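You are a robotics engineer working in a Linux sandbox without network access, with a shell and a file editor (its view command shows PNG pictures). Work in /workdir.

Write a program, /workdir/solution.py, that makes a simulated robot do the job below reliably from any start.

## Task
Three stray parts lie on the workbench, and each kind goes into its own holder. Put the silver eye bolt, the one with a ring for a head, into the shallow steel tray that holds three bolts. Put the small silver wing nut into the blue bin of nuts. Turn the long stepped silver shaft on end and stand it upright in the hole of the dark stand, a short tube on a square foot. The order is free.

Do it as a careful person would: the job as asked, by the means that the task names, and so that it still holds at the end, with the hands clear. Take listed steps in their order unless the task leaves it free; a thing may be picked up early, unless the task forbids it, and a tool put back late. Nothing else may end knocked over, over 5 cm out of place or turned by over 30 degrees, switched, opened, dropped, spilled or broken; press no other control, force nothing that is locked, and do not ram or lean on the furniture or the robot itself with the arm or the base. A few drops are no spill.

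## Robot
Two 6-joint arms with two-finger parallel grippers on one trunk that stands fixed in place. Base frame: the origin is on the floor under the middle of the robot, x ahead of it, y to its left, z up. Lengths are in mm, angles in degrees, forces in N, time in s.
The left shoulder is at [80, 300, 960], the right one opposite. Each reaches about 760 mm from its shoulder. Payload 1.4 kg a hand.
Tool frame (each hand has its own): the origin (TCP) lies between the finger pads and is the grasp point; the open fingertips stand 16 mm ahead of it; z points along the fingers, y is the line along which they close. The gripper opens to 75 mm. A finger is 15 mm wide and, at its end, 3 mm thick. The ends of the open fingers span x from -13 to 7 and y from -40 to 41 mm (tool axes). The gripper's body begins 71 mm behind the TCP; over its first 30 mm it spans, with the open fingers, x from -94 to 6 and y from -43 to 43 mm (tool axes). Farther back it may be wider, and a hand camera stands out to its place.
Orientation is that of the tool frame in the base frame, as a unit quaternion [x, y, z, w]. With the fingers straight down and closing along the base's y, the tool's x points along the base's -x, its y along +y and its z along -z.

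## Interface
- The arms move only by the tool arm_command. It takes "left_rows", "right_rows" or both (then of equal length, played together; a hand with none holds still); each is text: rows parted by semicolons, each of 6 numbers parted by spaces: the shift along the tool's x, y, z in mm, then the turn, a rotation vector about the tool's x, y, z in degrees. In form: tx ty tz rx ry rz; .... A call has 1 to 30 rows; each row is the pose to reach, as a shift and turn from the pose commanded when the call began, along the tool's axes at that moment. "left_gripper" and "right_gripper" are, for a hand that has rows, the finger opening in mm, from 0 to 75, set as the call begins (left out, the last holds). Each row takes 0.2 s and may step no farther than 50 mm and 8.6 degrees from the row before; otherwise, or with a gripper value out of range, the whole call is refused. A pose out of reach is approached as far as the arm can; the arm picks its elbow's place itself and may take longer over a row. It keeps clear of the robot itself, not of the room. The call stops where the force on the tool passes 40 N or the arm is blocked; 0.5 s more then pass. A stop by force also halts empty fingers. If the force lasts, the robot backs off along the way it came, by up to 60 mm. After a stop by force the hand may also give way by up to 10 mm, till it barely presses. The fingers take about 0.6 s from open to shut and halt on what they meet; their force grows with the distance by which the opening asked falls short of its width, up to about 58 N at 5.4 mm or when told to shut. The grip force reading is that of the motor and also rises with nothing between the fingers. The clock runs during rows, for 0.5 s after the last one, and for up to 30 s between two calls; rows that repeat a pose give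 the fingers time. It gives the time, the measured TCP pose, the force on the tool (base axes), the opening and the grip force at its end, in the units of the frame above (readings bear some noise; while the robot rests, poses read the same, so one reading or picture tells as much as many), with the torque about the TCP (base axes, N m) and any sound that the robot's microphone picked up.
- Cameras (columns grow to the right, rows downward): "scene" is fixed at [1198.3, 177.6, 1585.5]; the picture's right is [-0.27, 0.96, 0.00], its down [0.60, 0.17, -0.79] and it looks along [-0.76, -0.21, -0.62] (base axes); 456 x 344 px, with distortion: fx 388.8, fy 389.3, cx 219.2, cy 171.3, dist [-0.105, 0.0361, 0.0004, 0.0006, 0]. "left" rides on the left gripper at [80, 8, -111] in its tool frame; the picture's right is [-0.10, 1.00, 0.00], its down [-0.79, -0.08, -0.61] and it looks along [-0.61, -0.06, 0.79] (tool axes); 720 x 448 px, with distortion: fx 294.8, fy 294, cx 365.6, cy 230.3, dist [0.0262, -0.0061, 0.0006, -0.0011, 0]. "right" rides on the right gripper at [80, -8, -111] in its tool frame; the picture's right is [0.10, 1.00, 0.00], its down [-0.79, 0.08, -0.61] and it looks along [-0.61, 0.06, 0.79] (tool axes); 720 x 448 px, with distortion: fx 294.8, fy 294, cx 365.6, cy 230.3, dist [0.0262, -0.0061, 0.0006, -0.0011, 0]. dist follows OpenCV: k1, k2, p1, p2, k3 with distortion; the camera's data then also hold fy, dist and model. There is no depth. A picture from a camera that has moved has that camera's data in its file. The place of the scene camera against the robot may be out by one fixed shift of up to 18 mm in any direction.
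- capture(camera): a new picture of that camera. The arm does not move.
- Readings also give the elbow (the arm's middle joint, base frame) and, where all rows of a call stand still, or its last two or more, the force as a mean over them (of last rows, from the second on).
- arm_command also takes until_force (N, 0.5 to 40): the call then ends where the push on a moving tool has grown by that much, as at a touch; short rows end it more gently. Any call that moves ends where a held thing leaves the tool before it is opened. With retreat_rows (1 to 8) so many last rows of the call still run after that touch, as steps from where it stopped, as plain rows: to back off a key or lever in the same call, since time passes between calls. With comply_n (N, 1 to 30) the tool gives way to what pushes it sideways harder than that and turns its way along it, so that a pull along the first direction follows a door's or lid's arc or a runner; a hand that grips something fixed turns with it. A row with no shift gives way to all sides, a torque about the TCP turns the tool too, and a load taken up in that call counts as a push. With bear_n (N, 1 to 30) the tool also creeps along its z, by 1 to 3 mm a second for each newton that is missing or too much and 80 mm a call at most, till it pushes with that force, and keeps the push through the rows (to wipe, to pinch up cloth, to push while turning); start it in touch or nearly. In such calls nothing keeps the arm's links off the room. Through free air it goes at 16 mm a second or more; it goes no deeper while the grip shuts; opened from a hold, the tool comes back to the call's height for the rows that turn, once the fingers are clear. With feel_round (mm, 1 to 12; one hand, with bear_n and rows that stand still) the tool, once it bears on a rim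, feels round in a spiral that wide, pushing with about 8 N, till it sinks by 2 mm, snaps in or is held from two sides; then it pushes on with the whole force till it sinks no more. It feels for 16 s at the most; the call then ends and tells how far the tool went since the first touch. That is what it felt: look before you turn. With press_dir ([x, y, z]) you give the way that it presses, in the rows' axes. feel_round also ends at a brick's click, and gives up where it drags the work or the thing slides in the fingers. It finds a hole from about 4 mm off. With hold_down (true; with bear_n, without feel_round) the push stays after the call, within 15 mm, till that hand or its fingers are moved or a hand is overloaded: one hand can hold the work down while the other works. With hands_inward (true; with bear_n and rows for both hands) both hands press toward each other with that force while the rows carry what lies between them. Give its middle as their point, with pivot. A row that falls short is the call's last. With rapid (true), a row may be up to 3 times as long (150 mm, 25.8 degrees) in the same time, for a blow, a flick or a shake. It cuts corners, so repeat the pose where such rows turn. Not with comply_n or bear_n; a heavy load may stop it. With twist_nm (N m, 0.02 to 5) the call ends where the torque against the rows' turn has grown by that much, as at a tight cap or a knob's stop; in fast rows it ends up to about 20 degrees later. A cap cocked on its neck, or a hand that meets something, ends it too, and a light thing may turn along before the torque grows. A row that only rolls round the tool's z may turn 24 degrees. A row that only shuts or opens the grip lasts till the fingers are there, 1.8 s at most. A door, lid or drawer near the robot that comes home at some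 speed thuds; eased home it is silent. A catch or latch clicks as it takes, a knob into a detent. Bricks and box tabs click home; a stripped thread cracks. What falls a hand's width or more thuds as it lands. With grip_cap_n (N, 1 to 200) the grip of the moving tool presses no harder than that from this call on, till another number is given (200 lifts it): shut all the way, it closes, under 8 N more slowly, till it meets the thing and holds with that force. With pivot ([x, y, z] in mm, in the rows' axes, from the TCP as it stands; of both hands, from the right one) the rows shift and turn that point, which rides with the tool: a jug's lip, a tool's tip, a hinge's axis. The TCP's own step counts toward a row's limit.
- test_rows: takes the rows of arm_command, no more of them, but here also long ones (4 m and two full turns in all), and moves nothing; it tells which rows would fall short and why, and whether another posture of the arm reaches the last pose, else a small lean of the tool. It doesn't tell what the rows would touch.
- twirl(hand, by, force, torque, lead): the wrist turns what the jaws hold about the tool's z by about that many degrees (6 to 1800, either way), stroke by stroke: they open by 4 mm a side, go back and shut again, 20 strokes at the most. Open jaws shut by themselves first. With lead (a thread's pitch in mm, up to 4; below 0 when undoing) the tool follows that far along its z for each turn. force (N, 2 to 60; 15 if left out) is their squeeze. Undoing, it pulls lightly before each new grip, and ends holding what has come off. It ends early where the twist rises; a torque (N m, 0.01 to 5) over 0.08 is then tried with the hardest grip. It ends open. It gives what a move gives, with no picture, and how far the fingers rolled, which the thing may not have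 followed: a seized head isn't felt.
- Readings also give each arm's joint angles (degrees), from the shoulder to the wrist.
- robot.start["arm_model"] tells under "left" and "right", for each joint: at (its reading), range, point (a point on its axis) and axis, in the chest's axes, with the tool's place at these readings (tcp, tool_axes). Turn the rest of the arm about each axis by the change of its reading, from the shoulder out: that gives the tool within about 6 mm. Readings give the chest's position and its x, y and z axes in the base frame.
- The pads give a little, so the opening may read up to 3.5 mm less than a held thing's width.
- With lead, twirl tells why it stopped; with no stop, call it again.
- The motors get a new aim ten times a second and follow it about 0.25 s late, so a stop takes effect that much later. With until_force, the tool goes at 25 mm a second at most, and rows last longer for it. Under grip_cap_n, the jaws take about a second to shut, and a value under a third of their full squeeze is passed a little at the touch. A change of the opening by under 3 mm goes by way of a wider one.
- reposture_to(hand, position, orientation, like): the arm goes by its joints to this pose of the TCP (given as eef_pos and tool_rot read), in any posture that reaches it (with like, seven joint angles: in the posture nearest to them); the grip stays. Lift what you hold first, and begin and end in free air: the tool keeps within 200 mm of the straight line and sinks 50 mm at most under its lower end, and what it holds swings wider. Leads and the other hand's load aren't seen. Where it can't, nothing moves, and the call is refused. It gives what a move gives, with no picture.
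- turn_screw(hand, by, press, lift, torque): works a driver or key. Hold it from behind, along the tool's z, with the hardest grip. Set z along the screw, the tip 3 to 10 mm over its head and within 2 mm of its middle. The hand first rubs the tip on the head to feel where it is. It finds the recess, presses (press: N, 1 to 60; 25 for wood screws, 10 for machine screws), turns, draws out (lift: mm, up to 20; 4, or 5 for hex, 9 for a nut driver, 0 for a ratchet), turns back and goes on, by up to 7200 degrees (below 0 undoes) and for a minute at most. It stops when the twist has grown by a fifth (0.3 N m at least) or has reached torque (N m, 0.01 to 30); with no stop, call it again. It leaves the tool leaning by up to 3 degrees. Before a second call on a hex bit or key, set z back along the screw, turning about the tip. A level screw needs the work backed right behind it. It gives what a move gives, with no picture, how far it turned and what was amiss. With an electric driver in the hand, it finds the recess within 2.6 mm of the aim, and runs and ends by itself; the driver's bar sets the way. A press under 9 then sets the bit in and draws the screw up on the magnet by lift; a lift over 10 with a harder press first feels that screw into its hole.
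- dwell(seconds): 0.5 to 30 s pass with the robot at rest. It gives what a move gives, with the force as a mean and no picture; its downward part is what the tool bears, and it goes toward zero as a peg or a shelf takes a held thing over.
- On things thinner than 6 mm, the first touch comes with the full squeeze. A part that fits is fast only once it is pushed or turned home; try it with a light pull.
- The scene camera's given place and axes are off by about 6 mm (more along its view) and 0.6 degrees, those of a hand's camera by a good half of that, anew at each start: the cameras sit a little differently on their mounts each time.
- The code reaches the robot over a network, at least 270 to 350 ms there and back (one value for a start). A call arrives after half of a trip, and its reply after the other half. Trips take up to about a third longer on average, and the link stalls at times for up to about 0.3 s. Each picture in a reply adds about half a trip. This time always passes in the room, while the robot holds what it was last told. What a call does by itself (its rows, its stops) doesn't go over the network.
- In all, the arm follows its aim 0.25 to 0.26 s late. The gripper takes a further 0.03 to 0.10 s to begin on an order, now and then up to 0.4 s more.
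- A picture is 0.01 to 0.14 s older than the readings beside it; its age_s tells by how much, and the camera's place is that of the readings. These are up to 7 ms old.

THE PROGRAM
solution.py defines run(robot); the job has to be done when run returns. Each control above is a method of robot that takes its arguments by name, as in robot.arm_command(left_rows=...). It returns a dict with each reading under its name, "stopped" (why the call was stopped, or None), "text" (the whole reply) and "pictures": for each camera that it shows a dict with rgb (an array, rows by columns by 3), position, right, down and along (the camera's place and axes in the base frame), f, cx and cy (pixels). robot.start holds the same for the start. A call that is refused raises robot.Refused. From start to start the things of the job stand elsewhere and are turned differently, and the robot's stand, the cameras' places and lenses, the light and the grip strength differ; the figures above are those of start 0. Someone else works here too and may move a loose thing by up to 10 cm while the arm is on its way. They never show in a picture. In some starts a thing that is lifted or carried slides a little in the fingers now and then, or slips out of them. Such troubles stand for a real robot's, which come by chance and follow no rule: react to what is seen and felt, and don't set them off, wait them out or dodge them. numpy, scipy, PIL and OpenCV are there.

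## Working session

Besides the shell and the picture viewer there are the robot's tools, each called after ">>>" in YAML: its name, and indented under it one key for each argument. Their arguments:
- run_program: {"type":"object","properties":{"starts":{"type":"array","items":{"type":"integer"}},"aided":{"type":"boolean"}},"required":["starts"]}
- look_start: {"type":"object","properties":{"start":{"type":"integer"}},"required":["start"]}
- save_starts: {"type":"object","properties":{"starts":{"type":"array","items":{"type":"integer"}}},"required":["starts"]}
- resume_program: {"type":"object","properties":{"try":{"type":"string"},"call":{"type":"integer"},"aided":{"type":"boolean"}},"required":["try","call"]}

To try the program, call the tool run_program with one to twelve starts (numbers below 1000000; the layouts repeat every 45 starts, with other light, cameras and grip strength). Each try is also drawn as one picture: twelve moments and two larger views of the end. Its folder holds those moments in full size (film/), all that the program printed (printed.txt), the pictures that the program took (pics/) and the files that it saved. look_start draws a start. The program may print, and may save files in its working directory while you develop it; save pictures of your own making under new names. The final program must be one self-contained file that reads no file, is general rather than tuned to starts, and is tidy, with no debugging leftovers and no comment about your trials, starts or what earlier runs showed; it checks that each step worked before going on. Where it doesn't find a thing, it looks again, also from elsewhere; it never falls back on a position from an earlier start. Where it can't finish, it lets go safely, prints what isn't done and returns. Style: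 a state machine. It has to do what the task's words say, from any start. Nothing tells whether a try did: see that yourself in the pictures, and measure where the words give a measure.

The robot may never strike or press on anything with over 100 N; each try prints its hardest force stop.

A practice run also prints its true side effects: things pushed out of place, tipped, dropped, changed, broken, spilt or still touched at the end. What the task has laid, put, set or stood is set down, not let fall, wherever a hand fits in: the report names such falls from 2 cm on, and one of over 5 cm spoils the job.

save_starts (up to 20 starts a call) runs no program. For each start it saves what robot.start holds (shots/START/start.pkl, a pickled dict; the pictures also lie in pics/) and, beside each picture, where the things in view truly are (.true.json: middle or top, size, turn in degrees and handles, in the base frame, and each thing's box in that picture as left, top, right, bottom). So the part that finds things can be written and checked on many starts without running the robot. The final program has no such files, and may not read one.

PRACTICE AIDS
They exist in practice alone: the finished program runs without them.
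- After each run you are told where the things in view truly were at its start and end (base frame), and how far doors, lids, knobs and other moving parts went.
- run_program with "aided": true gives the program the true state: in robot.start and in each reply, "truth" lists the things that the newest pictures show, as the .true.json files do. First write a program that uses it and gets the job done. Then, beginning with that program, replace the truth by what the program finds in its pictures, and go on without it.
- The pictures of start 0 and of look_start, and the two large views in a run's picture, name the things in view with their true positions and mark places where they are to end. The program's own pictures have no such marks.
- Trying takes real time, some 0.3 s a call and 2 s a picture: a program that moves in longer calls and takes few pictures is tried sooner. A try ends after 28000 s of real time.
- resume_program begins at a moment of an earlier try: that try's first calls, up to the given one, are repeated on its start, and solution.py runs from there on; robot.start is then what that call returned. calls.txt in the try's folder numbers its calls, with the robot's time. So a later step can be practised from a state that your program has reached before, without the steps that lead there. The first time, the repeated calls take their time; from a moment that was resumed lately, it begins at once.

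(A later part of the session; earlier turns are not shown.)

```bash
cd /workdir && cat src/50_plan.py
```

```text
# ---------------------------------------------------------------- planning

@dataclass(eq=False)
class Pinch:
    """How a thing may be gripped across the x axis of a site on it, and which grips suit its job best.

    A choice of grip holds the place along that axis, heading, tilt, bank and how far the tool stays back.
    """
    opening: float
    widths: tuple
    along: tuple
    bite: float
    askew: float
    bank: float = 0.0
    back: float = 0.0
    ideals: tuple = ((8, 0, 28, 0, 0), (8, 180, 28, 0, 0))
    site: Frame = Frame()

    @property
    def ranges(self):
        return [self.along, (-90, 270), (-35, 50), (-self.bank, self.bank), (0, self.back)]

    @property
    def loose(self):
        return self.widths[1] + 6


PINCHES = {
    "eye bolt": Pinch(40, (4, 10), (5, 16), 12, 30),
    "wing nut": Pinch(44, (7, 16), (0, 0), 9, 32),
    "shaft": Pinch(46, (23, 38), (-8, 3), 1, 2, 10, 7, (
        (2, 180, -8, 0, 0), (2, 180, -8, -3, 0), (-2, 180, -3, -2, 4), (-8, 180, 6, -2, 7)))}
SHIFT_PINCHES = {
    "eye bolt": [PINCHES["eye bolt"]],
    "wing nut": [PINCHES["wing nut"]],
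    "shaft": [PINCHES["shaft"], Pinch(42, (21, 28), (58, 80), 2, 3, 15)],
    "bin": [Pinch(44, (1, 8), (-half, half), 6, 3, 3, site=Frame((x, y, 113), turn(2, yaw)))
            for x, y, yaw, half in ((0, 114, 0, 48), (72, 0, 90, 85), (-72, 0, 90, 85))]}
HOLDERS = {"eye bolt": "tray", "wing nut": "bin", "shaft": "stand"}
GRIP, REST = np.s_[..., :5], np.s_[..., 5:]
HOLE_BOTTOM, HOLE_DEPTH, MOST_SLIDE = 8.0, 40.0, 17.0
SOUND, HOPELESS = 8.0, 40.0


def attitude(heading, tilt, bank=0.0):
    """Axes of a tool that points down, tilted towards a heading and banked about it."""
    return turn(2, heading) @ turn(0, bank) @ turn(1, 180 - tilt)


def lowest_tip(tools, opening):
    tips = np.array([(x, side * (opening / 2 + 2), 16) for x in (-8, 5.5) for side in (1, -1)])
    return tools.place(tips)[..., 2].min(-1)


def raised(frames, heights):
    return frames.shifted(np.multiply.outer(heights, UP))


def shortfall(value, wanted, unit):
    return (np.maximum(wanted - value, 0) / unit) ** 2


def upright(stand, heading, height):
    """Poses of the shaft with its round end at a height over the bottom of the stand's hole."""
    hole = Frame(stand.pose.origin, turn(2, heading) @ turn(1, 90))
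    return raised(hole, HOLE_BOTTOM + height) @ SHAFT_FOOT.inverse()


def grip_poses(thing, pinch, choice):
    """Tool poses for choices of grip, the thing as it then lies in the tool, and the cost of each."""
    along, heading, tilt, bank, back = np.moveaxis(choice, -1, 0)
    along, bank, back = np.clip(along, *pinch.along), np.clip(bank, -pinch.bank, pinch.bank), np.clip(back, 0, pinch.back)
    straight = np.round(heading / 180) * 180
    middle = np.stack(np.broadcast_arrays(along, *thing.shape.centre[1:]), -1)
    tools = [thing.pose @ pinch.site @ Frame(middle, attitude(angle, tilt, bank)) @ Frame(np.multiply.outer(-pinch.bite - back, UP))
             for angle in (heading, straight)]
    rise = np.maximum(thing.pose.origin[..., 2] - lowest_tip(tools[0], pinch.opening), 0)
    cost = ((heading - straight) / pinch.askew) ** 4 + (tilt / 42) ** 4 + (rise / 4) ** 2 + (bank / 15) ** 2 + (back / 8) ** 2
    return raised(tools[0], rise), Thing(thing.shape, raised(tools[1], rise).inverse() @ thing.pose), cost


class Planner:
    """Rates and chooses the poses and paths of one arm among the things and the other arm."""

    def __init__(self, arm, things, other_arm):
        self.arm, self.other_arm = arm, other_arm
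        self.obstacles = [Thing(replace(thing.shape, solids=thing.shape.solids[1:]), thing.pose)
                          if thing.shape in CONTENTS else thing for thing in things]
        self.random = np.random.default_rng(0)

    def gaps(self, middles, radii):
        """Distances of balls from the nearest thing, as far as they are small."""
        low = middles[..., 2] - radii < BENCH + 240
        points = middles[low]
        nearest = np.full(len(points), 80.0)
        for thing in self.obstacles:
            near = np.flatnonzero(abs(points[:, 0] - thing.pose.origin[0]) < thing.shape.reach + 45)
            near = near[abs(points[near, 1] - thing.pose.origin[1]) < thing.shape.reach + 45]
            nearest[near] = np.minimum(nearest[near], thing.distance(points[near]))
        gaps = np.full(low.shape, 80.0)
        gaps[low] = nearest
        return gaps - radii

    def strain(self, tools):
        return shortfall(self.arm.slack(self.arm.true_joints(tools)), 7, 2.2)

    def cost(self, tools, opening, loads=()):
        """Cost of working poses, with loads given as balls, for nearness to things and to the joints' limits."""
        cost = self.strain(tools)
        fair = cost < 12
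        middles, radii = self.arm.balls(tools[fair], opening)
        gaps = [np.minimum(self.gaps(middles, radii), middles[..., 2] - BENCH - radii + 14 * (radii < 5))]
        gaps = np.concatenate(gaps + [self.gaps(places[fair], sizes) for places, sizes in loads], -1)
        crowding = shortfall(gaps, 11, 4) + 3 * np.maximum(3 - gaps, 0)
        cost[fair] += np.minimum((crowding ** 3).sum(-1) ** (1 / 3), 100)
        return cost + 100 * ~fair

    def clearance(self, tools, opening, held):
        """Least distance of the arm and its load from the things, the bench and the other arm."""
        middles, radii = self.arm.balls(tools, opening, held)
        gaps = np.minimum(self.gaps(middles, radii), middles[..., 2] - BENCH - radii).min(-1)
        stout, (others, sizes) = (radii > 10) | (radii < 2), self.other_arm
        for other, size in zip(others[(sizes > 10) | (sizes < 2)], sizes[(sizes > 10) | (sizes < 2)]):
            gaps = np.minimum(gaps, (length(middles[..., stout, :] - other) - radii[stout]).min(-1) - size - 15)
        return gaps

    def scatter(self, ranges, count):
        low, high = np.array(ranges, float).T
        return self.random.uniform(low, high, (count, len(low))), (high - low) / 9

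    def taking(self, part, pinch, choice):
        tools, held, cost = grip_poses(part, pinch, choice)
        tips = Arm.HAND[Arm.HAND[:, 3] < 3]
        widths = np.linspace(pinch.widths[0], pinch.opening, 3, endpoint=False)
        closing = [(tools.place(tips[:, :3] + np.outer(tips[:, 4], (0, width, 0))), tips[:, 3]) for width in widths]
        return tools, held, cost + self.cost(tools, pinch.opening, closing)

    def laying(self, held, box, choice):
        """Tool poses that lay a held part into a box, for choices of x, y, heading, tilt, bank and fall."""
        shape, opening = held.shape, PINCHES[held.shape.name].loose
        x, y = np.clip(choice[:, :2], 15 - box.shape.floor[:2], box.shape.floor[:2] - 15).T
        heading, tilt, bank, fall = choice[:, 2:].T
        floor = box.pose.origin[2] + box.shape.floor[2]
        tools = Frame(box.pose.place(np.c_[x, y, x * 0]), attitude(heading, tilt, bank))
        tools = tools.shifted(tools.origin - held.at(tools).centre)
        middles, radii = held.at(tools).balls
        lowest = np.minimum(lowest_tip(tools, opening) + 2, (middles[..., 2] - radii).min(-1))
        tools = raised(tools, floor + np.maximum(fall, 0) - lowest)
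        part = held.at(tools)
        drop = part.centre[:, 2] - floor - shape.centre[2]
        flat = Frame(part.centre - np.outer(drop, UP), turn(2, part.pose.yaw)) @ Frame(-np.array(shape.centre))
        cost = shortfall(-drop, 0, 14) + (bank / 45) ** 2
        return tools, cost + self.cost(tools, opening, [part.balls, Thing(shape, flat).balls])

    def standing(self, held, stand, choice):
        """Tool poses that stand the held shaft in its hole, for choices of heading and of how far it has to slide."""
        rest = np.clip(choice[:, 1], 0, MOST_SLIDE)
        tools = upright(stand, choice[:, 0], rest) @ held.pose.inverse()
        hover = raised(tools, HOLE_DEPTH + 10 - rest)
        return tools, self.cost(tools, PINCHES["shaft"].opening) + self.strain(hover) + rest / 8

    def placing(self, held, holder, choice):
        """Tool poses that put a held part into its holder, and their cost."""
        return (self.standing if holder.shape is STAND else self.laying)(held, holder, choice)

    def place_choices(self, holder):
        if holder.shape is STAND:
            return self.scatter([(0, 360), (-10, MOST_SLIDE)], 3000)
        x, y = holder.shape.floor[:2] - 15
        return self.scatter([(-x, x), (-y, y), (-130, 130), (-25, 60), (-40, 40), (-20, 40)], 15000)

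    def place(self, held, holder, near=None):
        """The best choice for putting a held part into its holder, anywhere or near a given one, and its cost."""
        tries, spread = self.place_choices(holder)
        if near is not None:
            tries, spread = near + self.random.standard_normal((300, len(near))) * spread / 6, spread / 4
        return evolve(lambda choice: self.placing(held, holder, choice)[1], tries, spread, 9, 20, 20)

    def grips(self, thing, pinch):
        """A hundred promising choices of grip, the best first, their spread and their least cost."""
        tries, spread = self.scatter(pinch.ranges, 4000)
        tries[:, 1] = np.round(tries[:, 1] / 180) * 180 + self.random.normal(0, pinch.askew, len(tries))
        spread[1] = pinch.askew / 2
        costs = self.taking(thing, pinch, tries)[2]
        return tries[np.argsort(costs)[:100]], spread, costs.min()

    def ideals(self, part, holder):
        """The ideal grips on a part, each with the cost of putting the part so held into its holder."""
        pinch = PINCHES[part.shape.name]
        grips = np.array(pinch.ideals, float)
        return [(grip, self.place(grip_poses(part, pinch, grip)[1], holder)[1]) for grip in grips]

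    def job(self, part, holder):
        """The best choices of grip and of place for bringing a part to its holder, and their cost."""
        pinch = PINCHES[part.shape.name]

        def whole(choice):
            held, cost = self.taking(part, pinch, choice[GRIP])[1:]
            torque = part.shape.weight * (choice[:, 0] - part.shape.centre[0])
            return cost + (torque / 60) ** 2 + self.placing(held, holder, choice[REST])[1]

        grips, grip_spread, least = self.grips(part, pinch)
        if least > HOPELESS:
            return None, np.inf
        places, spread = self.place_choices(holder)
        which = np.arange(len(places)) % len(grips)
        held, costs = self.taking(part, pinch, grips)[1:]
        costs = costs[which] + self.placing(Thing(part.shape, held.pose[which]), holder, places)[1]
        tries = np.c_[grips[which], places][np.argsort(costs)[:40]]
        return evolve(whole, tries, np.r_[grip_spread, spread], 11, 30, 20)

    def shift(self, part, pinch, taker, ideals, bench):
        """The best choices of grip and of x, y and yaw for moving a part to where the taker grips it well."""
        dragged, final = part.shape is SHAFT, PINCHES[part.shape.name]
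        least_rest = min(rest for grip, rest in ideals)
        ideals = [(grip, rest - least_rest) for grip, rest in ideals if rest < least_rest + 4]

        def whole(choice):
            held, cost = self.taking(part, pinch, choice[GRIP])[1:]
            there = Thing(part.shape, slide(part.pose, choice[REST]))
            cost += self.cost(there.pose @ held.pose.inverse(), pinch.opening, [there.balls])
            cost += np.min([taker.taking(there, final, np.tile(grip, (len(choice), 1)))[2] + rest for grip, rest in ideals], 0)
            middles, radii = there.balls
            margin = (bench.margin(middles) - radii).min(-1)
            cost += shortfall(margin, 25, 8) + shortfall(margin, 8, 0.5)
            for share in (0.25, 0.5, 0.75) if dragged else ():
                passing = Thing(part.shape, slide(part.pose, choice[REST] * share))
                cost += shortfall(self.gaps(*passing.balls).min(-1), 0, 1)
            return cost + length(choice[REST] * (1, 1, 2)) / (40 if dragged else 200)

        grips, grip_spread, least = self.grips(part, pinch)
        if least > HOPELESS:
            return None, np.inf
        most = np.array((90, 120, 50) if dragged else (150, 220, 90))
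        moves, spread = self.scatter(np.c_[-most, most], 2000)
        moves *= self.random.uniform(0.2, 1, (len(moves), 1))
        tries = np.c_[grips[np.arange(len(moves)) % len(grips)], moves]
        return evolve(whole, tries, np.r_[grip_spread, spread], 9, 15, 20)

    def draw(self, box, pinch, move):
        """The best choice of grip for sliding a box by x, y and yaw, and its cost."""
        there = Thing(box.shape, slide(box.pose, move))

        def whole(choice):
            tools, held, cost = self.taking(box, pinch, choice)
            middles, radii = self.arm.balls(tools, pinch.opening)
            cost += shortfall((box.distance(middles) - radii).min(-1), 10, 3)
            return cost + self.cost(there.pose @ held.pose.inverse(), pinch.opening)

        choice, cost = evolve(whole, *self.grips(box, pinch)[:2], 8)
        return np.r_[choice, move], cost + shortfall(self.gaps(*there.balls).min(), 5, 2)

    def way_out(self, tool, opening, held, height):
        """Tool poses from a working pose up by a height, along the roomiest of several ways."""
        back, lean = table((0, 0.4, 0.8), (0, 0.06, 0.12, 0.2))
        steps = np.linspace(0, height, 9)[:, None, None]
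        outward = (tool.origin - self.arm.base) * (1, 1, 0)
        way = UP + np.outer(back, tool.axes[:, 2] * (1, 1, 0)) / min(tool.axes[2, 2], -0.5)
        swing = steps * np.outer(lean, np.cross(outward / length(outward), UP))
        tools = Frame(tool.origin + steps * way, spin(swing.reshape(-1, 3)).reshape(9, -1, 3, 3) @ tool.axes)
        cost = self.cost(tools, opening, [] if held is None else [held.at(tools).balls]).mean(0) + lean + 0.2 * abs(back - 0.4)
        return tools[:, cost.argmin()]

    def route(self, start, end, opening, held):
        """Corners of a path between two joint vectors, lifted at the shoulder as far as is needed."""
        lifts = np.stack(table(*[(0, 4, 9, 15, 22, 30)] * 2), -1)
        corners = np.tile([start, start, end, end], (len(lifts), 1, 1))
        corners[:, 1:3, 1] -= lifts
        q = np.concatenate([np.linspace(corners[:, i], corners[:, i + 1], count)[1:] for i, count in enumerate((4, 20, 4))])
        gaps = self.clearance(self.arm.true_tool(q), opening, held)[:-1]
        cost = shortfall(gaps, 35, 8).mean(0) + shortfall(gaps.min(0), 15, 3) + lifts.sum(-1) / 20
        return corners[cost.argmin(), 1:]

    def viewpoint(self, points, distance, slope, earlier):
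        """A tool pose whose camera sees the points from about that far and steep, unlike earlier views; its cost."""
        middle = points.mean(0)

        def cameras(choice):
            bearing, steep, far, roll, up, side = choice.T
            sight = turn(2, bearing) @ turn(1, 90 + steep)
            aside = turn(2, roll) @ turn(0, -np.clip(up, 12, 26)) @ turn(1, np.clip(side, -25, 25))
            return Frame(middle - sight[..., 2] * far[:, None], sight @ aside)

        def cost(choice):
            camera = cameras(choice)
            tools = camera @ self.arm.seat().inverse()
            cost = self.strain(tools) + ((choice[:, 1] - slope) / 25) ** 2 + ((choice[:, 2] - distance) / 80) ** 2
            sight = (camera.origin - middle) / abs(choice[:, 2:3])
            for view in earlier:
                cost += 5 * np.exp(4 * (sight @ (view.camera.origin - middle) / length(view.camera.origin - middle) - 1))
            fair = np.argsort(cost)[:400]
            eyes = camera.origin[fair, None]
            hidden = np.any([thing.hides(points + 0 * eyes, eyes) for thing in self.obstacles], 0).mean(-1)
            others, sizes = self.other_arm
            beside = length(np.cross(others - middle, sight[fair, None])) - sizes
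            hidden += np.any((beside < 10) & (sight[fair] @ (others - middle).T > 45), -1)
            cost[fair] += 15 * hidden + shortfall(self.clearance(tools[fair], OPEN, None), 35, 6) - 1000
            return cost + 1000

        tries, spread = self.scatter([(-130, 130), (10, 88), (distance - 50, distance + 150), (-180, 180), (12, 26), (-25, 25)], 8000)
        choice, least = evolve(cost, tries, spread / 2, 4, 8, 20)
        return cameras(choice[None])[0] @ self.arm.seat().inverse(), least
```

```bash
cd /workdir && cat src/60_motion.py src/65_world.py
```

```text
# ---------------------------------------------------------------- moving

class Stopped(Exception):
    """The robot refused a move or ended it early."""


class Hand:
    """Drives one soft arm along joint paths, leading it by what a load pulls it down."""

    STIFFNESS = np.radians([80, 80, 80, 10, 10, 10]) * 1000
    FRICTION = np.array([0.25, 0.7, -0.5, -0.45, -0.35, 0.33])
    MOST_SAG, LEAST_ELBOW = 65, 6

    def __init__(self, robot, side):
        self.robot, self.side = robot, side
        self.arm = Arm(robot.start, side)
        self.reply = robot.start
        self.command = self.arm.read(self.reply)
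        self.goal = self.q
        self.trim = np.zeros(6)
        self.held, self.weight = None, 0.0

    @property
    def q(self):
        return self.arm.joints(self.arm.read(self.reply))

    @property
    def tool(self):
        return self.arm.true_tool(self.q)

    @property
    def width(self):
        return self.reply[self.side + "_gripper_width"]

    @property
    def balls(self):
        return self.arm.balls(self.tool, self.width)

    def sag(self, q):
        """Degrees by which each joint gives way to the load."""
        if not self.weight:
            return 0.0
        load = Frame(self.held.centre)
        moved = self.arm.tool(q[..., None, :] + 0.01 * np.eye(6)) @ load
        drop = (self.arm.tool(q) @ load).origin[..., 2:] - moved.origin[..., 2]
        return self.weight * drop / np.radians(0.01) / self.STIFFNESS

    def within_limits(self, q):
        q = q + np.maximum(self.LEAST_ELBOW - q[..., 2:3], 0) * (0, -0.5, 1, -0.5, 0, 0)
        return np.clip(q, self.arm.limits[:, 0] + 0.5, self.arm.limits[:, 1] - 0.5)

    def play(self, aims, opening=None):
        """Aims at joint vectors in turn: as rows, or one by one where the load's sag would count as a block."""
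        aims = self.within_limits(aims)
        poses = self.arm.tool(aims)
        count = np.argmax(np.r_[length(self.arm.tool(aims + self.sag(aims)).origin - poses.origin) > self.MOST_SAG, True])
        for first in range(0, count, 30):
            self.send_rows(poses[first:min(first + 30, count)], opening)
        for pose in poses[count:]:
            if length(self.command.change_to(pose)) > 0.01:
                self.send_pose(pose)

    def send_rows(self, poses, opening):
        rows = self.command.inverse() @ poses
        text = "; ".join(" ".join(f"{value:.3f}" for value in row) for row in np.c_[rows.origin, spin_of(rows.axes)])
        grip = {} if opening is None else {self.side + "_gripper": float(opening)}
        self.send(self.robot.arm_command, poses[-1], **{self.side + "_rows": text}, **grip)

    def send_pose(self, pose):
        self.send(self.robot.reposture_to, pose, hand=self.side, position=pose.origin.tolist(),
                  orientation=Rotation.from_matrix(pose.axes).as_quat().tolist(),
                  like=list(self.reply[self.side + "_joint angles"]))

    def send(self, control, command, **arguments):
        try:
            self.reply = control(**arguments)
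        except self.robot.Refused as refusal:
            raise Stopped(refusal) from refusal
        self.command = command
        if self.reply["stopped"]:
            raise Stopped(self.reply["stopped"])

    def spaced(self, corners, step):
        """Joint vectors along straight joint moves through the corners, one for each row."""
        rows = []
        for first, second in zip(corners, corners[1:]):
            tools = self.arm.tool(np.linspace(first, second, 9))
            change = tools[:-1].change_to(tools[1:])
            count = 8 * max(length(change[:, :3]).max() / step, length(change[:, 3:]).max() / min(7, step / 3))
            rows.extend(np.linspace(first, second, int(count) + 2)[1:])
        return np.array(rows)

    def aim(self, q):
        return q + self.trim - self.sag(q)

    def follow(self, path, step=35, opening=None):
        """Moves through joint vectors, about step mm a row."""
        aims = self.spaced([self.arm.joints(self.command), *self.aim(self.spaced([self.goal, *path], step))], step + 5)
        self.goal = path[-1]
        self.play(np.vstack([aims, aims[-1]]), opening)

    def move(self, tools, step=15):
        """Moves through one or more true tool poses."""
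        self.follow(self.arm.true_joints(tools).reshape(-1, 6), step)

    def miss(self):
        """Shift and turn from the tool's pose to its goal."""
        return self.arm.tool(self.q).change_to(self.arm.tool(self.goal))

    def correct(self, gain=0.8, share=(1, 1, 1, 0.5, 0.5, 0.5)):
        """Aims further beyond the goal by what the tool misses it."""
        self.trim += gain * (self.arm.joints(self.arm.tool(self.q).nudged(self.miss() * share)) - self.q)

    def settle(self, tolerance=1.2, tries=4):
        for _ in range(tries):
            if length(self.miss() * (1, 1, 0.4, 0.7, 0.7, 0.7)) < tolerance:
                break
            self.correct()
            self.play(np.tile(self.aim(self.goal), (2, 1)))

    def tremble(self):
        """A dying tremor about the aim, which frees the joints from their friction."""
        self.play(self.aim(self.goal) + np.outer((2.2, -1.9, 1.5, -1.1, 0.6, 0, 0), self.FRICTION))

    def fingers(self, opening):
        self.play(np.tile(self.arm.joints(self.command), (5, 1)), opening)

    def bear(self, weight):
        """Takes up a load's weight or gives it off, without leaving the place."""
        self.weight = weight
        self.follow([self.goal], 20)

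    def relax(self):
        """Makes the present pose the goal, so that the arm presses on nothing."""
        self.trim = np.zeros(6)
        self.goal = self.q
        self.follow([self.goal])

    def resume(self):
        """Takes up the present pose anew after a stop, which leaves the robot's own aim unknown."""
        self.trim, self.goal = np.zeros(6), self.q
        self.send_pose(self.arm.tool(self.within_limits(self.aim(self.goal))))
# ---------------------------------------------------------------- what is where

SHAPES = {"bin": [BIN], "stand": [STAND], "tray": [TRAY], "shaft": [SHAFT], "eye bolt": [BOLT], "wing nut": [NUT, TOPPLED_NUT]}
NEARBY = 220


def apart(first, second):
    """How far two fits of a thing differ, in mm; a turn counts by what it shifts halfway to the thing's end."""
    turned = abs((first.pose.yaw - second.pose.yaw + 45) % 90 - 45)
    return length(first.centre - second.centre) + 0.5 * first.shape.reach * np.radians(turned)


class World:
    """Takes the pictures and keeps track of the things in them."""

    def __init__(self, robot, hands):
        self.robot, self.hands = robot, hands
        picture = robot.start["pictures"]["scene"]
        scene = View(picture, camera_frame(picture), robot_balls=[hand.balls for hand in hands])
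        self.calibration = Calibration([hand.arm for hand in hands], scene)
        self.things, self.inside = {}, {"tray": [], "bin": []}
        self.views, self.bench = [], None

    def look(self, hand=None, calibrate=True):
        """A new picture from a hand or else from the scene camera."""
        name = hand.side if hand else "scene"
        picture = self.robot.capture(camera=name)["pictures"][name]
        balls = [each.balls for each in self.hands]
        if hand:
            view = View(picture, hand.tool @ hand.arm.seat(), hand.arm, hand.q, balls)
            if calibrate:
                self.calibration.add(view, hand.width > OPEN - 1)
        else:
            view = View(picture, self.calibration.scene.camera, robot_balls=balls)
        self.views.append(view)
        for old in self.views:
            if not old.tied:
                old.camera = old.arm.true_tool(old.q) @ old.arm.seat() if old.arm else self.calibration.scene.camera
        return view

    def others(self, name):
        return [thing for key, thing in self.things.items() if key != name]

    def obstacles(self, without=None, moved=None):
        """All things with what lies in them, one left out by name or one at another place."""
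        things = {**self.things, **({moved.shape.name: moved} if moved else {})}
        inside = [thing.at(things[box].pose) for box in self.inside if box in things for thing in self.inside[box]]
        return [thing for name, thing in things.items() if name != without] + inside

    def search(self, name, views, around=None):
        """Looks for a thing in these views, around a place or all over the bench; True if it is found."""
        area = SEARCHED if around is None else np.repeat(around[:2], 2) + (-NEARBY, NEARBY, -NEARBY, NEARBY)
        thing = find(SHAPES[name], views, self.others(name), area, self.bench)
        log("search", name, thing)
        if thing is not None:
            self.things[name] = thing
        return thing is not None

    def refit(self, name, *more):
        thing = self.things[name]
        views = sorted({*thing.views, *more}, key=lambda view: length(view.camera.origin - thing.centre))
        self.things[name] = fit(thing, views[:5], self.others(name), (1, 2))

    def confirm(self, name, view):
        """Whether a view shows a thing at its known place; None if it does not show that place."""
        if contour(self.things[name], view, self.others(name))[2] < 0.4:
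            return None
        self.refit(name)
        known = self.things[name]
        seen = fit(known, [view], self.others(name))
        log("confirm", name, known, seen, apart(known, seen))
        if seen.match < 0.8 * known.shape.least_match or apart(known, seen) > (6 if view.arm else 14):
            return False
        self.refit(name, view)
        return True

    def lies_in(self, name, box, views):
        """Whether the views show a part on the floor of a box, apart from what lay there before."""
        before = [thing.at(self.things[box].pose) for thing in self.inside[box]]
        found = [thing for shape in SHAPES[name] for thing in scan(shape, self.things[box], views, 5)]
        log("lies in", *found[:4])
        return any(thing.match > 0.24 and all(length(thing.centre - other.centre) > 9 for other in before) for thing in found)

    def list_contents(self, name):
        box = self.things[name]
        self.inside[name] = [thing.at(box.pose.inverse()) for thing in contents(box, box.views)]
```

```bash
cd /workdir && cat src/70_job.py | sed -n 1,300p
```

```text
# ---------------------------------------------------------------- the job

SURVEY = ((440, 300, 32, 0), (440, 130, 34, 0), (540, 140, 42, -70), (560, 260, 42, 80))
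PARKED = (380, 330, 25, 0)
MOST_PLANS, MOST_FAULTS, MOST_STOPS = 9, 5, 15
DRAW, DRAW_TURN = 33, 19
HANGING_MATCH = 0.16


@dataclass(eq=False)
class Move:
    """One use of a hand: its grip on a thing, then the place in the holder or the shift over the bench."""
    choice: np.ndarray
    cost: float
    hand: Hand
    pinch: Pinch
    name: str
    to_holder: bool = False


class Job:
    """The state machine: each state is a method that returns the next state.

    A part goes through plan, approach, grasp and lift, and then through carry, lay and check_box
    or through raise_shaft, sight, align, insert, stand and check_stand. Where that is out of
    reach, drag or set_aside first bring the part or its bin to a better place.
    """

    def __init__(self, robot):
        self.hands = [Hand(robot, side) for side in SIDES]
        self.world = World(robot, self.hands)
        self.waiting, self.undone, self.drawn = ["eye bolt", "wing nut", "shaft"], [], set()
        self.part = self.holder = self.move = self.hand = None
        self.source = self.target = self.place = self.spot = self.way = None
        self.plans = self.faults = self.stops = 0
        self.sights, self.stations = [], []
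        self.after_stop = self.survey

    def run(self):
        state = self.rise
        while state is not None:
            log("STATE", state.__name__, self.part)
            try:
                state = state()
            except Stopped as reason:
                print(f"A move was stopped: {reason}")
                self.stops += 1
                state = self.recover if self.stops < MOST_STOPS else self.abandon if self.stops < 2 * MOST_STOPS else None
        self.undone += [f"the {part} is not in the {HOLDERS[part]}: the arms kept being stopped"
                        for part in [self.part, *self.waiting] if part]
        print("Not done: " + "; ".join(self.undone) if self.undone else "All three parts are in their holders.")

    # ------------------------------------------------------------ moving and looking

    def partner(self, hand):
        return self.hands[hand is self.hands[0]]

    def planner(self, hand, without=None, moved=None):
        return Planner(hand.arm, self.world.obstacles(without, moved), self.partner(hand).balls)

    def post(self, hand, x, y, tilt, roll):
        """A pose high over the bench, given for the left hand and mirrored for the right."""
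        mirror = 1 if hand.side == "left" else -1
        place = np.array([x, y * mirror, BENCH + 220])
        heading = np.degrees(np.arctan2(*(place - hand.arm.base)[1::-1]))
        return Frame(place, attitude(heading, tilt) @ turn(2, roll * mirror))

    def travel(self, hand, tool, opening=None):
        path = self.planner(hand).route(hand.goal, hand.arm.true_joints(tool), max(hand.width, opening or 0), hand.held)
        hand.trim = np.zeros(6)
        hand.follow(path, 20 if hand.held else 35, opening)

    def park(self, hand):
        tool = self.post(hand, *PARKED)
        if length(hand.tool.origin - tool.origin) > 40:
            self.travel(hand, tool, None if hand.held else OPEN)

    def back_off(self, hand, height=70):
        hand.move(self.planner(hand).way_out(hand.tool, hand.width, hand.held, height)[1:])

    def descend(self, hand, way):
        """Goes down a way in stages, settles over its end and touches down; gives by how much it stays too high."""
        rise = way.origin[1, 2] - way.origin[0, 2]
        near = way[0].nudged(way[0].change_to(way[1]) * 12 / rise) if rise > 12 else way[2]
        hand.move(way[-2:3:-1])
        hand.correct()
        hand.move(way[3:1:-1])
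        hand.correct()
        hand.move(near, 10)
        hand.settle()
        log("near", hand.miss())
        for push in (2, 7, 12):
            hand.move(raised(way[0], -push), 5)
            high = hand.tool.origin[2] - way.origin[0, 2]
            log("touch", push, high, hand.miss())
            if high < 1.5:
                break
        return high

    def release(self, opening):
        """Eases the grip first, so that the fingers flick nothing away."""
        self.hand.fingers(self.hand.width + 4)
        self.hand.held = None
        self.hand.fingers(opening)

    def holds(self):
        return self.hand.held is not None and self.move.pinch.widths[0] < self.hand.width < self.move.pinch.widths[1]

    def peek(self, points, distance, slope, earlier=()):
        """A new view of some points, by whichever free hand gets the best one."""
        options = [(*self.planner(hand).viewpoint(points, distance, slope, earlier), hand)
                   for hand in self.hands if hand.held is None]
        tool, cost, hand = min(options, key=lambda option: option[1] + length(option[0].origin - option[2].tool.origin) / 400)
        log("peek", hand.side, tool.origin, cost)
        if cost > HOPELESS:
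            return self.world.look()
        self.travel(hand, tool, OPEN)
        return self.world.look(hand)

    def tour(self):
        """Pictures of the whole bench from the free hands and the scene camera."""
        views = []
        for hand in self.hands:
            if hand.held is None:
                if self.world.things:
                    self.park(self.partner(hand))
                for place in SURVEY:
                    self.travel(hand, self.post(hand, *place), OPEN)
                    views.append(self.world.look(hand))
                self.park(hand)
        return views + [self.world.look()]

    def relocate(self, name, around, views=()):
        """Finds a thing that is not where it was, first nearby and then all over the bench; True if it is found."""
        views = [*views, self.world.look()]
        self.world.things.pop(name, None)
        ring = np.r_[around[:2], BENCH + 5] + level_ring(0, 0, 60)[::6]
        for attempt in range(3):
            views.append(self.peek(ring, 280, 60, views))
            if attempt and self.world.search(name, views, around):
                return True
        return self.world.search(name, self.tour())

    # ------------------------------------------------------------ choosing a move

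    def direct_move(self):
        part, holder = self.world.things[self.part], self.world.things[self.holder]
        moves = [Move(*self.planner(hand, self.part).job(part, holder), hand, PINCHES[self.part], self.part, True)
                 for hand in self.hands]
        return min(moves, key=lambda move: move.cost)

    def shift_move(self, direct):
        """A move that brings the part to where a hand can take it to its holder, if that beats the direct move."""
        part, holder = self.world.things[self.part], self.world.things[self.holder]
        planners = {hand: self.planner(hand, self.part) for hand in self.hands}
        ideals = {planner: planner.ideals(part, holder) for planner in planners.values()}
        taker = min(ideals, key=lambda planner: min(cost for grip, cost in ideals[planner])
                    + length(part.centre - planner.arm.base) * (1 + part.shape.weight) / 400)
        moves = [Move(*planners[hand].shift(part, pinch, taker, ideals[taker], self.world.bench), hand, pinch, self.part)
                 for hand in self.hands for pinch in SHIFT_PINCHES[self.part]]
        move = min(moves, key=lambda move: move.cost)
        log("shift", move.hand.side, move.choice, move.cost)
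        if move.cost > HOPELESS:
            return direct
        afterwards = taker.job(Thing(part.shape, slide(part.pose, move.choice[REST])), holder)[1]
        return move if move.cost + afterwards + 1 < direct.cost else direct

    def draw_move(self):
        """A move that draws the holder a little nearer, where no hand can reach down into it; or None."""
        part, box = self.world.things[self.part], self.world.things[self.holder]
        pinch = PINCHES[self.part]
        held = grip_poses(part, pinch, np.array(pinch.ideals[0], float))[1]

        def laying(hand, shift):
            there = Thing(box.shape, slide(box.pose, shift))
            return self.planner(hand, self.part, there).place(held, there)[1]

        now, hand = min(((laying(hand, np.zeros(3)), hand) for hand in self.hands), key=lambda pair: pair[0])
        if now < 5:
            return None
        toward = (hand.arm.base - box.centre) * (1, 1, 0)
        moves = []
        for shift in toward * DRAW / length(toward) + np.outer((-DRAW_TURN, 0, DRAW_TURN), UP):
            choice, cost, pinch = min(((*self.planner(hand, self.holder).draw(box, pinch, shift), pinch)
                                       for pinch in SHIFT_PINCHES[self.holder]), key=lambda option: option[1])
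            moves.append(Move(choice, laying(hand, shift) + cost / 2 + abs(shift[2]) / 20, hand, pinch, self.holder))
        move = min(moves, key=lambda move: move.cost)
        log("draw", now, move.choice, move.cost)
        return move if move.cost + 2 < now else None

    # ------------------------------------------------------------ states: survey and plan

    def rise(self):
        for hand in self.hands:
            hand.move(Frame(hand.tool.origin + (-40, 0, 110), hand.tool.axes @ turn(1, -6)), 35)
        return self.survey

    def survey(self):
        views = self.tour()
        for name in SHAPES:
            if not self.world.search(name, views):
                self.relocate(name, np.array([620.0, 0.0]))
        for name in self.world.inside:
            if name in self.world.things:
                self.world.list_contents(name)
        self.world.bench = Bench(views, self.world.things.values())
        return self.choose

    def choose(self):
        self.part, self.plans = self.waiting.pop(0) if self.waiting else None, 0
        self.holder = HOLDERS.get(self.part)
        return self.plan if self.part else self.finish

    def give_up(self, reason):
        self.undone.append(f"the {self.part} is not in the {self.holder}: {reason}")
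        return self.choose

    def plan(self):
        """Checks that the holders stand where they did, and chooses the next move."""
        self.after_stop = self.plan
        self.plans += 1
        if self.plans > MOST_PLANS:
            return self.give_up("too many tries failed")
        view = self.world.look()
        for name in HOLDERS.values():
            if name in self.world.things and self.world.confirm(name, view) is False:
                self.relocate(name, self.world.things[name].centre)
        for name in (self.part, self.holder):
            if name not in self.world.things:
                return self.give_up(f"the {name} was not found")
        move = self.draw_move() if self.holder in SHIFT_PINCHES and self.holder not in self.drawn else None
        self.drawn.add(self.holder)
        if move is None:
            move = self.direct_move()
            log("direct", move.hand.side, move.choice, move.cost)
            if move.cost > SOUND:
                move = self.shift_move(move)
        if move.cost > HOPELESS:
            return self.give_up("no hand can get at it")
        self.move, self.hand, self.faults = move, move.hand, 0
        return self.approach

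    # ------------------------------------------------------------ states: taking and shifting

    def way_to_grip(self):
        move = self.move
        tool, held = grip_poses(self.world.things[move.name], move.pinch, move.choice[GRIP])[:2]
        return self.planner(self.hand, move.name).way_out(tool, move.pinch.opening, None, 60), held

    def approach(self):
        """Hovers over the thing and makes sure that it still lies there."""
        name = self.move.name
        self.park(self.partner(self.hand))
        self.travel(self.hand, self.way_to_grip()[0][-1], OPEN)
        view = self.world.look(self.hand)
        if self.world.confirm(name, view) is False:
            self.relocate(name, self.world.things[name].centre, [view])
            return self.plan
        return self.grasp

    def grasp(self):
        hand, move = self.hand, self.move
        self.way, held = self.way_to_grip()
        self.source, self.spot = self.world.things[move.name].pose, self.world.things[move.name].centre
        self.after_stop = self.look_for
        hand.follow([hand.arm.true_joints(self.way[-1])], opening=move.pinch.opening)
        if self.descend(hand, self.way) < 5:
            hand.fingers(0)
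            hand.held = held
            log("width", hand.width)
            if self.holds():
                del self.world.things[move.name]
                self.place = move.choice[REST] if move.to_holder else None
                self.target = None if move.to_holder else slide(self.source, move.choice[REST])
                return self.drag if held.shape in (SHAFT, BIN) and not move.to_holder else self.lift
            self.release(move.pinch.opening)
        hand.move(self.way)
        return self.look_for

    def drag(self):
        """Slides the shaft or the bin over the bench to its better place."""
        hand = self.hand
        hand.bear(hand.held.shape.weight / 3)
        hand.move(self.target @ hand.held.pose.inverse(), 5)
        for _ in range(6):
            log("drag", hand.miss())
            if length(hand.miss()[:2]) < 3:
                break
            hand.correct(0.7, (1, 1, 0, 0, 0, 0.5))
            hand.follow([hand.goal], 5)
        return self.let_lie

    def lift(self):
        hand = self.hand
        if hand.held.shape.weight:
            hand.bear(hand.held.shape.weight)
        hand.move(self.way[1:], 10)
        if not self.holds():
            return self.recover
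        return self.set_aside if not self.move.to_holder else self.raise_shaft if self.holder == "stand" else self.carry
```

```bash
cd /workdir && cat src/70_job.py | sed -n 300,570p; cat dev/tail.py; cat dev/st; cat dev/lg
```

```text
        return self.set_aside if not self.move.to_holder else self.raise_shaft if self.holder == "stand" else self.carry

    def set_aside(self):
        hand = self.hand
        way = self.planner(hand).way_out(self.target @ hand.held.pose.inverse(), self.move.pinch.opening, hand.held, 60)
        self.travel(hand, way[-1])
        if not self.holds():
            return self.recover
        self.descend(hand, way)
        if hand.weight:
            hand.bear(0.0)
        return self.let_lie

    def put_back(self):
        self.park(self.partner(self.hand))
        self.target = self.source
        return self.set_aside

    def let_lie(self):
        """Lets go of a thing that rests on the bench and looks where it lies."""
        hand, name = self.hand, self.move.name
        thing = hand.held.at(hand.tool)
        thing.pose = on_bench(*thing.centre[:2], thing.pose.yaw) @ Frame(np.multiply(thing.shape.centre, (-1, -1, 0)))
        self.spot, hand.weight = thing.centre, 0.0
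        hand.relax()
        self.release(self.move.pinch.opening)
        self.back_off(hand)
        self.world.things[name] = thing
        views = [self.world.look(hand)]
        views.append(self.peek(thing.balls[0][::4], 170 + thing.shape.reach, 60, views))
        self.world.things[name] = fit(thing, views, self.world.others(name))
        log("lies", self.world.things[name])
        if self.world.things[name].match < thing.shape.least_match:
            self.relocate(name, self.spot, views)
        return self.plan

    # ------------------------------------------------------------ states: into the tray or the bin

    def way_to_box(self):
        hand, box = self.hand, self.world.things[self.holder]
        planner = self.planner(hand)
        self.place, cost = planner.place(hand.held, box, self.place)
        if cost > SOUND:
            self.place, cost = min((self.place, cost), planner.place(hand.held, box), key=lambda place: place[1])
        log("place", self.place, cost)
        tool = planner.placing(hand.held, box, self.place[None])[0][0]
        top = box.balls[0][:, 2].max() + 35
        return planner.way_out(tool, self.move.pinch.loose, hand.held, max(top - lowest_tip(tool, 0), 45)), cost

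    def carry(self):
        """Brings the part over its box and makes sure of both."""
        hand = self.hand
        way, cost = self.way_to_box()
        if cost > HOPELESS:
            return self.put_back
        self.travel(hand, way[-1])
        view = self.world.look(hand)
        if not self.holds():
            return self.recover
        if self.world.confirm(self.holder, view) is False:
            self.park(hand)
            self.place = None
            found = self.relocate(self.holder, self.world.things[self.holder].centre, [view])
            return self.again(self.carry) if found else self.put_back
        return self.lay

    def lay(self):
        hand, box = self.hand, self.world.things[self.holder]
        way = self.way_to_box()[0]
        hand.move(way[-1])
        high = self.descend(hand, way)
        part = hand.held.at(hand.tool)
        drop = part.centre[2] - part.shape.centre[2] - BENCH - box.shape.floor[2]
        log("drop", drop)
        if drop > 46 or (high > 9 and drop > 18 + 12 * self.faults):
            hand.move(way[1:])
            self.world.inside[self.holder].append(Thing(HEX_NUT, box.pose.inverse() @ Frame(part.centre - drop * UP)))
            self.place = None
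            return self.again(self.carry)
        self.spot, self.after_stop = part.centre, self.check_box
        self.release(self.move.pinch.loose)
        hand.move(way[1:], 10)
        return self.check_box

    def check_box(self):
        """Looks into the box for the part, from one side after another."""
        box, views = self.world.things[self.holder], []
        local = box.pose.inverse().place(self.spot[None])[0]
        spot = box.pose.place(np.r_[np.clip(local[:2], 25 - box.shape.floor[:2], box.shape.floor[:2] - 25), 10][None])[0]
        for radius in (15, 25, 40):
            views.append(self.peek(spot + level_ring(0, 0, radius)[::8], 170 + radius, 70, views))
            if self.world.lies_in(self.part, self.holder, views):
                return self.choose
        return self.plan if self.relocate(self.part, spot, views) else self.give_up("it was not seen there")

    # ------------------------------------------------------------ states: into the stand

    def shaft_tool(self, height):
        """The tool's pose with the shaft upright at a height over the bottom of the hole."""
        return upright(self.world.things["stand"], self.place[0], height) @ self.hand.held.pose.inverse()

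    def foot(self):
        """Where the held shaft's round end is, from the middle of the hole's bottom."""
        shaft = self.hand.held.at(self.hand.tool)
        return (shaft.pose @ SHAFT_FOOT).origin - self.world.things["stand"].pose.origin - HOLE_BOTTOM * UP

    def reaches_stand(self):
        self.place, cost = self.planner(self.hand).place(self.hand.held, self.world.things["stand"])
        log("stand", self.place, cost)
        return cost < 2 * SOUND

    def side_views(self, views):
        """These views and a new one of the scene camera, all anchored on the stand."""
        return [anchored(view, self.world.things["stand"]) for view in (*views, self.world.look())]

    def raise_shaft(self):
        """Turns the shaft on end over the stand."""
        hand = self.hand
        if not self.reaches_stand():
            return self.put_back
        self.park(self.partner(hand))
        self.travel(hand, self.shaft_tool(HOLE_DEPTH + 35))
        hand.correct(share=np.ones(6))
        hand.move(self.shaft_tool(HOLE_DEPTH + 20))
        hand.settle(2, 3)
        self.sights = []
        return self.sight if self.holds() else self.recover

    def sight(self):
        """Looks from two sides with the other hand, to see the stand and how the shaft now hangs in the grip."""
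        hand, stand = self.hand, self.world.things["stand"]
        self.stations = []
        for _ in range(2):
            self.sights.append(self.peek(stand.pose.origin + np.outer((52, 75, 100, 130), UP), 230, 25, self.sights[-3:]))
            self.stations.append(self.partner(hand).tool)
        views = self.sights[-2:]
        if not any([self.world.confirm("stand", view) for view in views]):
            return self.again(self.raise_shaft) if self.relocate("stand", stand.centre, views) else self.put_back
        views = self.side_views(views)
        seen = fit_upright(fit_held(hand.held, hand.tool, views[:2], (-16, 0, 16), np.arange(-40, 41, 10)), views)
        log("hanging", seen.match, hand.held.at(hand.tool).pose.change_to(seen.pose))
        if seen.match < HANGING_MATCH:
            return self.again(self.sight)
        hand.held = seen.at(hand.tool.inverse())
        return self.align if self.reaches_stand() else self.put_back

    def align(self):
        """Brings the shaft in line with the hole, till the views from both sides show it there."""
        hand, helper = self.hand, self.partner(self.hand)
        for _ in range(4):
            hand.move(self.shaft_tool(HOLE_DEPTH + 8), 8)
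            hand.settle(1.0, 5)
            views = []
            for station in sorted(self.stations, key=lambda station: length(station.origin - helper.tool.origin)):
                self.travel(helper, station)
                views.append(self.world.look(helper, calibrate=False))
            seen = fit_upright(hand.held.at(hand.tool), self.side_views(views))
            log("over", hand.miss(), seen.match, hand.held.at(hand.tool).pose.change_to(seen.pose))
            if seen.match < HANGING_MATCH:
                return self.again(self.sight)
            hand.held = seen.at(hand.tool.inverse())
            log("foot", self.foot())
            if length(self.foot()[:2]) < 1.2:
                break
        return self.insert

    def insert(self):
        """Lets the shaft sink under a part of its own weight; if it stays on the rim, it is lifted again."""
        hand = self.hand
        self.park(self.partner(hand))
        hand.move(self.shaft_tool(HOLE_DEPTH - 4), 6)
        hand.bear(SHAFT.weight - 1.3)
        log("enter", self.foot())
        if self.foot()[2] > HOLE_DEPTH - 7:
            hand.tremble()
            log("tremble", self.foot())
        hand.weight = SHAFT.weight
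        if self.foot()[2] < HOLE_DEPTH - 7:
            hand.move(self.shaft_tool(np.clip(self.place[1], 0, MOST_SLIDE) - 2), 6)
            log("down", self.foot())
            if self.foot()[2] < MOST_SLIDE + 6:
                return self.stand
        hand.move(self.shaft_tool(HOLE_DEPTH + 15), 8)
        hand.settle(2, 2)
        return self.again(self.align)

    def stand(self):
        """Lets go of the shaft in the hole, after resting it on the bottom where the hand can go that low."""
        hand = self.hand
        if self.place[1] < 5:
            hand.bear(0.0)
            hand.relax()
            log("borne", self.foot())
        self.world.things["shaft"] = Thing(SHAFT, upright(self.world.things["stand"], 0.0, 0.0))
        self.after_stop, hand.held, hand.weight = self.check_stand, None, 0.0
        hand.fingers(OPEN)
        hand.relax()
        hand.move(hand.tool.shifted(hand.tool.axes[:, 2] * (-60, -60, 0) + 10 * UP), 12)
        return self.check_stand

    def check_stand(self):
        """Looks whether the shaft stands upright on the bottom of the hole."""
        guess, views = self.world.things["shaft"], []
        self.park(self.hand)
        for _ in range(3):
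            views.append(self.peek(guess.balls[0][::4], 300, 30, views))
            seen = fit_upright(guess, self.side_views(views))
            off = (guess.pose @ SHAFT_FOOT).change_to(seen.pose @ SHAFT_FOOT)
            log("standing", seen.match, off)
            if seen.match > HANGING_MATCH and length(off[:3]) < 7 and length(off[3:]) < 6:
                return self.choose
        return self.plan if self.relocate("shaft", guess.centre, views) else self.give_up("it was not seen there")

    # ------------------------------------------------------------ states: troubles and the end

    def again(self, state):
        """Another try with the part in hand; after too many it is put back and gripped anew."""
        self.faults += 1
        return state if self.faults <= MOST_FAULTS else self.put_back

    def recover(self):
        """Steadies the arms after a stop or a slip; what is still held is put back."""
        if self.hand is not None and self.hand.held is not None and not self.holds():
            self.spot, self.hand.held, self.hand.weight = self.hand.tool.origin, None, 0.0
        for hand in self.hands:
            hand.resume()
        if self.hand is not None and self.hand.held is not None:
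            thing = self.hand.held.at(self.hand.tool)
            if thing.centre[2] - thing.shape.centre[2] < BENCH + 8:
                return self.let_lie
            self.back_off(self.hand, 50)
            return self.put_back
        for hand in self.hands:
            if hand.tool.origin[2] < BENCH + 150:
                hand.fingers(min(hand.width + 15, OPEN))
                self.back_off(hand)
        return self.after_stop

    def look_for(self):
        """Looks for the thing of the last move on the bench, and then for a part in its box."""
        name = self.move.name
        found = self.relocate(name, self.spot)
        return self.check_box if not found and name == self.part and self.holder in self.world.inside else self.plan

    def abandon(self):
        """Lowers what is still held as far as it goes and lets go of it."""
        for hand in self.hands:
            hand.resume()
            if hand.held is not None:
                if self.stops == MOST_STOPS:
                    hand.move(raised(hand.tool, BENCH - hand.held.at(hand.tool).balls[0][:, 2].min()), 8)
                hand.bear(0.0)
                self.release(OPEN)

    def finish(self):
        self.after_stop = self.finish
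        for hand in self.hands:
            self.park(hand)


def run(robot):
    Job(robot).run()


import sys, os, io, pickle, traceback; sys.path.insert(0,'/workdir/dev')
from proxy import Proxy
CONFIG={}; exec(open('/workdir/dev/config.py').read(),CONFIG)
def show(a):
    if isinstance(a,Thing): return f"<{a.centre[0]:.1f} {a.centre[1]:.1f} {a.centre[2]:.0f} y{a.pose.yaw:.0f} m{a.match:.2f} v{len(a.views)}>"
    if isinstance(a,(float,np.floating)): return f"{a:.2f}"
    return a
def named():
    G=globals(); d={k:v for k,v in G.items() if isinstance(v,(Shape,Pinch)) or (isinstance(v,type) and v.__module__==Job.__module__)}
    d.update({'P:'+k:v for k,v in PINCHES.items()}); d['PROXY']=PROXY; return d
def checkpoint(job,state):
    ids={id(v):k for k,v in named().items()}; os.makedirs('ck',exist_ok=True)
    big={id(getattr(v,a)):a for v in job.world.views+job.world.calibration.views for a in ('rgb','depth','wood')}
    class P(pickle.Pickler):
        def persistent_id(s,o):
            if id(o) in big:
                f=os.path.abspath(f'ck/a{id(o)}.npz')
                if not os.path.exists(f): np.savez_compressed(f,o)
                return f
            return ids.get(id(o))
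    with open(f'ck/{PROXY.count():03d}_{state}.pkl','wb') as f: P(f).dump((job,state))
def restore(path):
    d=named()
    class U(pickle.Unpickler):
        def persistent_load(s,k): return np.load(k)['arr_0'] if k.startswith('/') else d[k]
    return U(open(path,'rb')).load()
def log(*a):
    PROXY.note('>',*map(show,a))
    if a[0]=='STATE':
        if a[1]==CONFIG.get('STOP') and PROXY.count()>PROXY.base: raise KeyboardInterrupt
        if a[1] not in('survey','rise'): checkpoint(JOB,a[1])
    if 'hook' in CONFIG: CONFIG['hook'](globals(),*a)
def run(robot):
    global PROXY,JOB
    PROXY=Proxy(robot)
    try:
        if CONFIG.get('RESUME'):
            PROXY.base=int(os.path.basename(CONFIG['RESUME'])[:3]); JOB,state=restore(CONFIG['RESUME']); JOB.rise=getattr(JOB,CONFIG.get('STATE') or state)
            for h in JOB.hands: h.reply=robot.start
        else:
            JOB=Job(PROXY)
            if CONFIG.get('ORDER'): JOB.waiting=list(CONFIG['ORDER'])
        if 'before' in CONFIG: CONFIG['before'](globals())
        JOB.run()
    except KeyboardInterrupt: pass
    except Exception: PROXY.note(traceback.format_exc()); raise
    finally: PROXY.save()
#!/bin/bash
# st RUN [regex]: decisions only
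W=${W:-150} /workdir/dev/lg $1 | grep -E "^>|REFUSED|stopped|heard" | grep -vE "^> (near|touch|confirm|peek|place|drag|STATE (rise|survey|choose|approach|grasp|lift|lay|align))" | grep -E "${2:-.}"
#!/bin/bash
# lg RUN [from-regex] : compact log
sed -E 's/ \{\}//; s/ cpu 0\.[0-9]//; s/arm_c //; s/ F \[[^]]*\]//; s/ t [0-9.]+//; s/repos l n 1/p/; s/\[ +/[/g; s/ +/ /g; s/(left|right)_gripper/g/' /workdir/runs/$1/calls.log | cut -c1-${W:-170}
```

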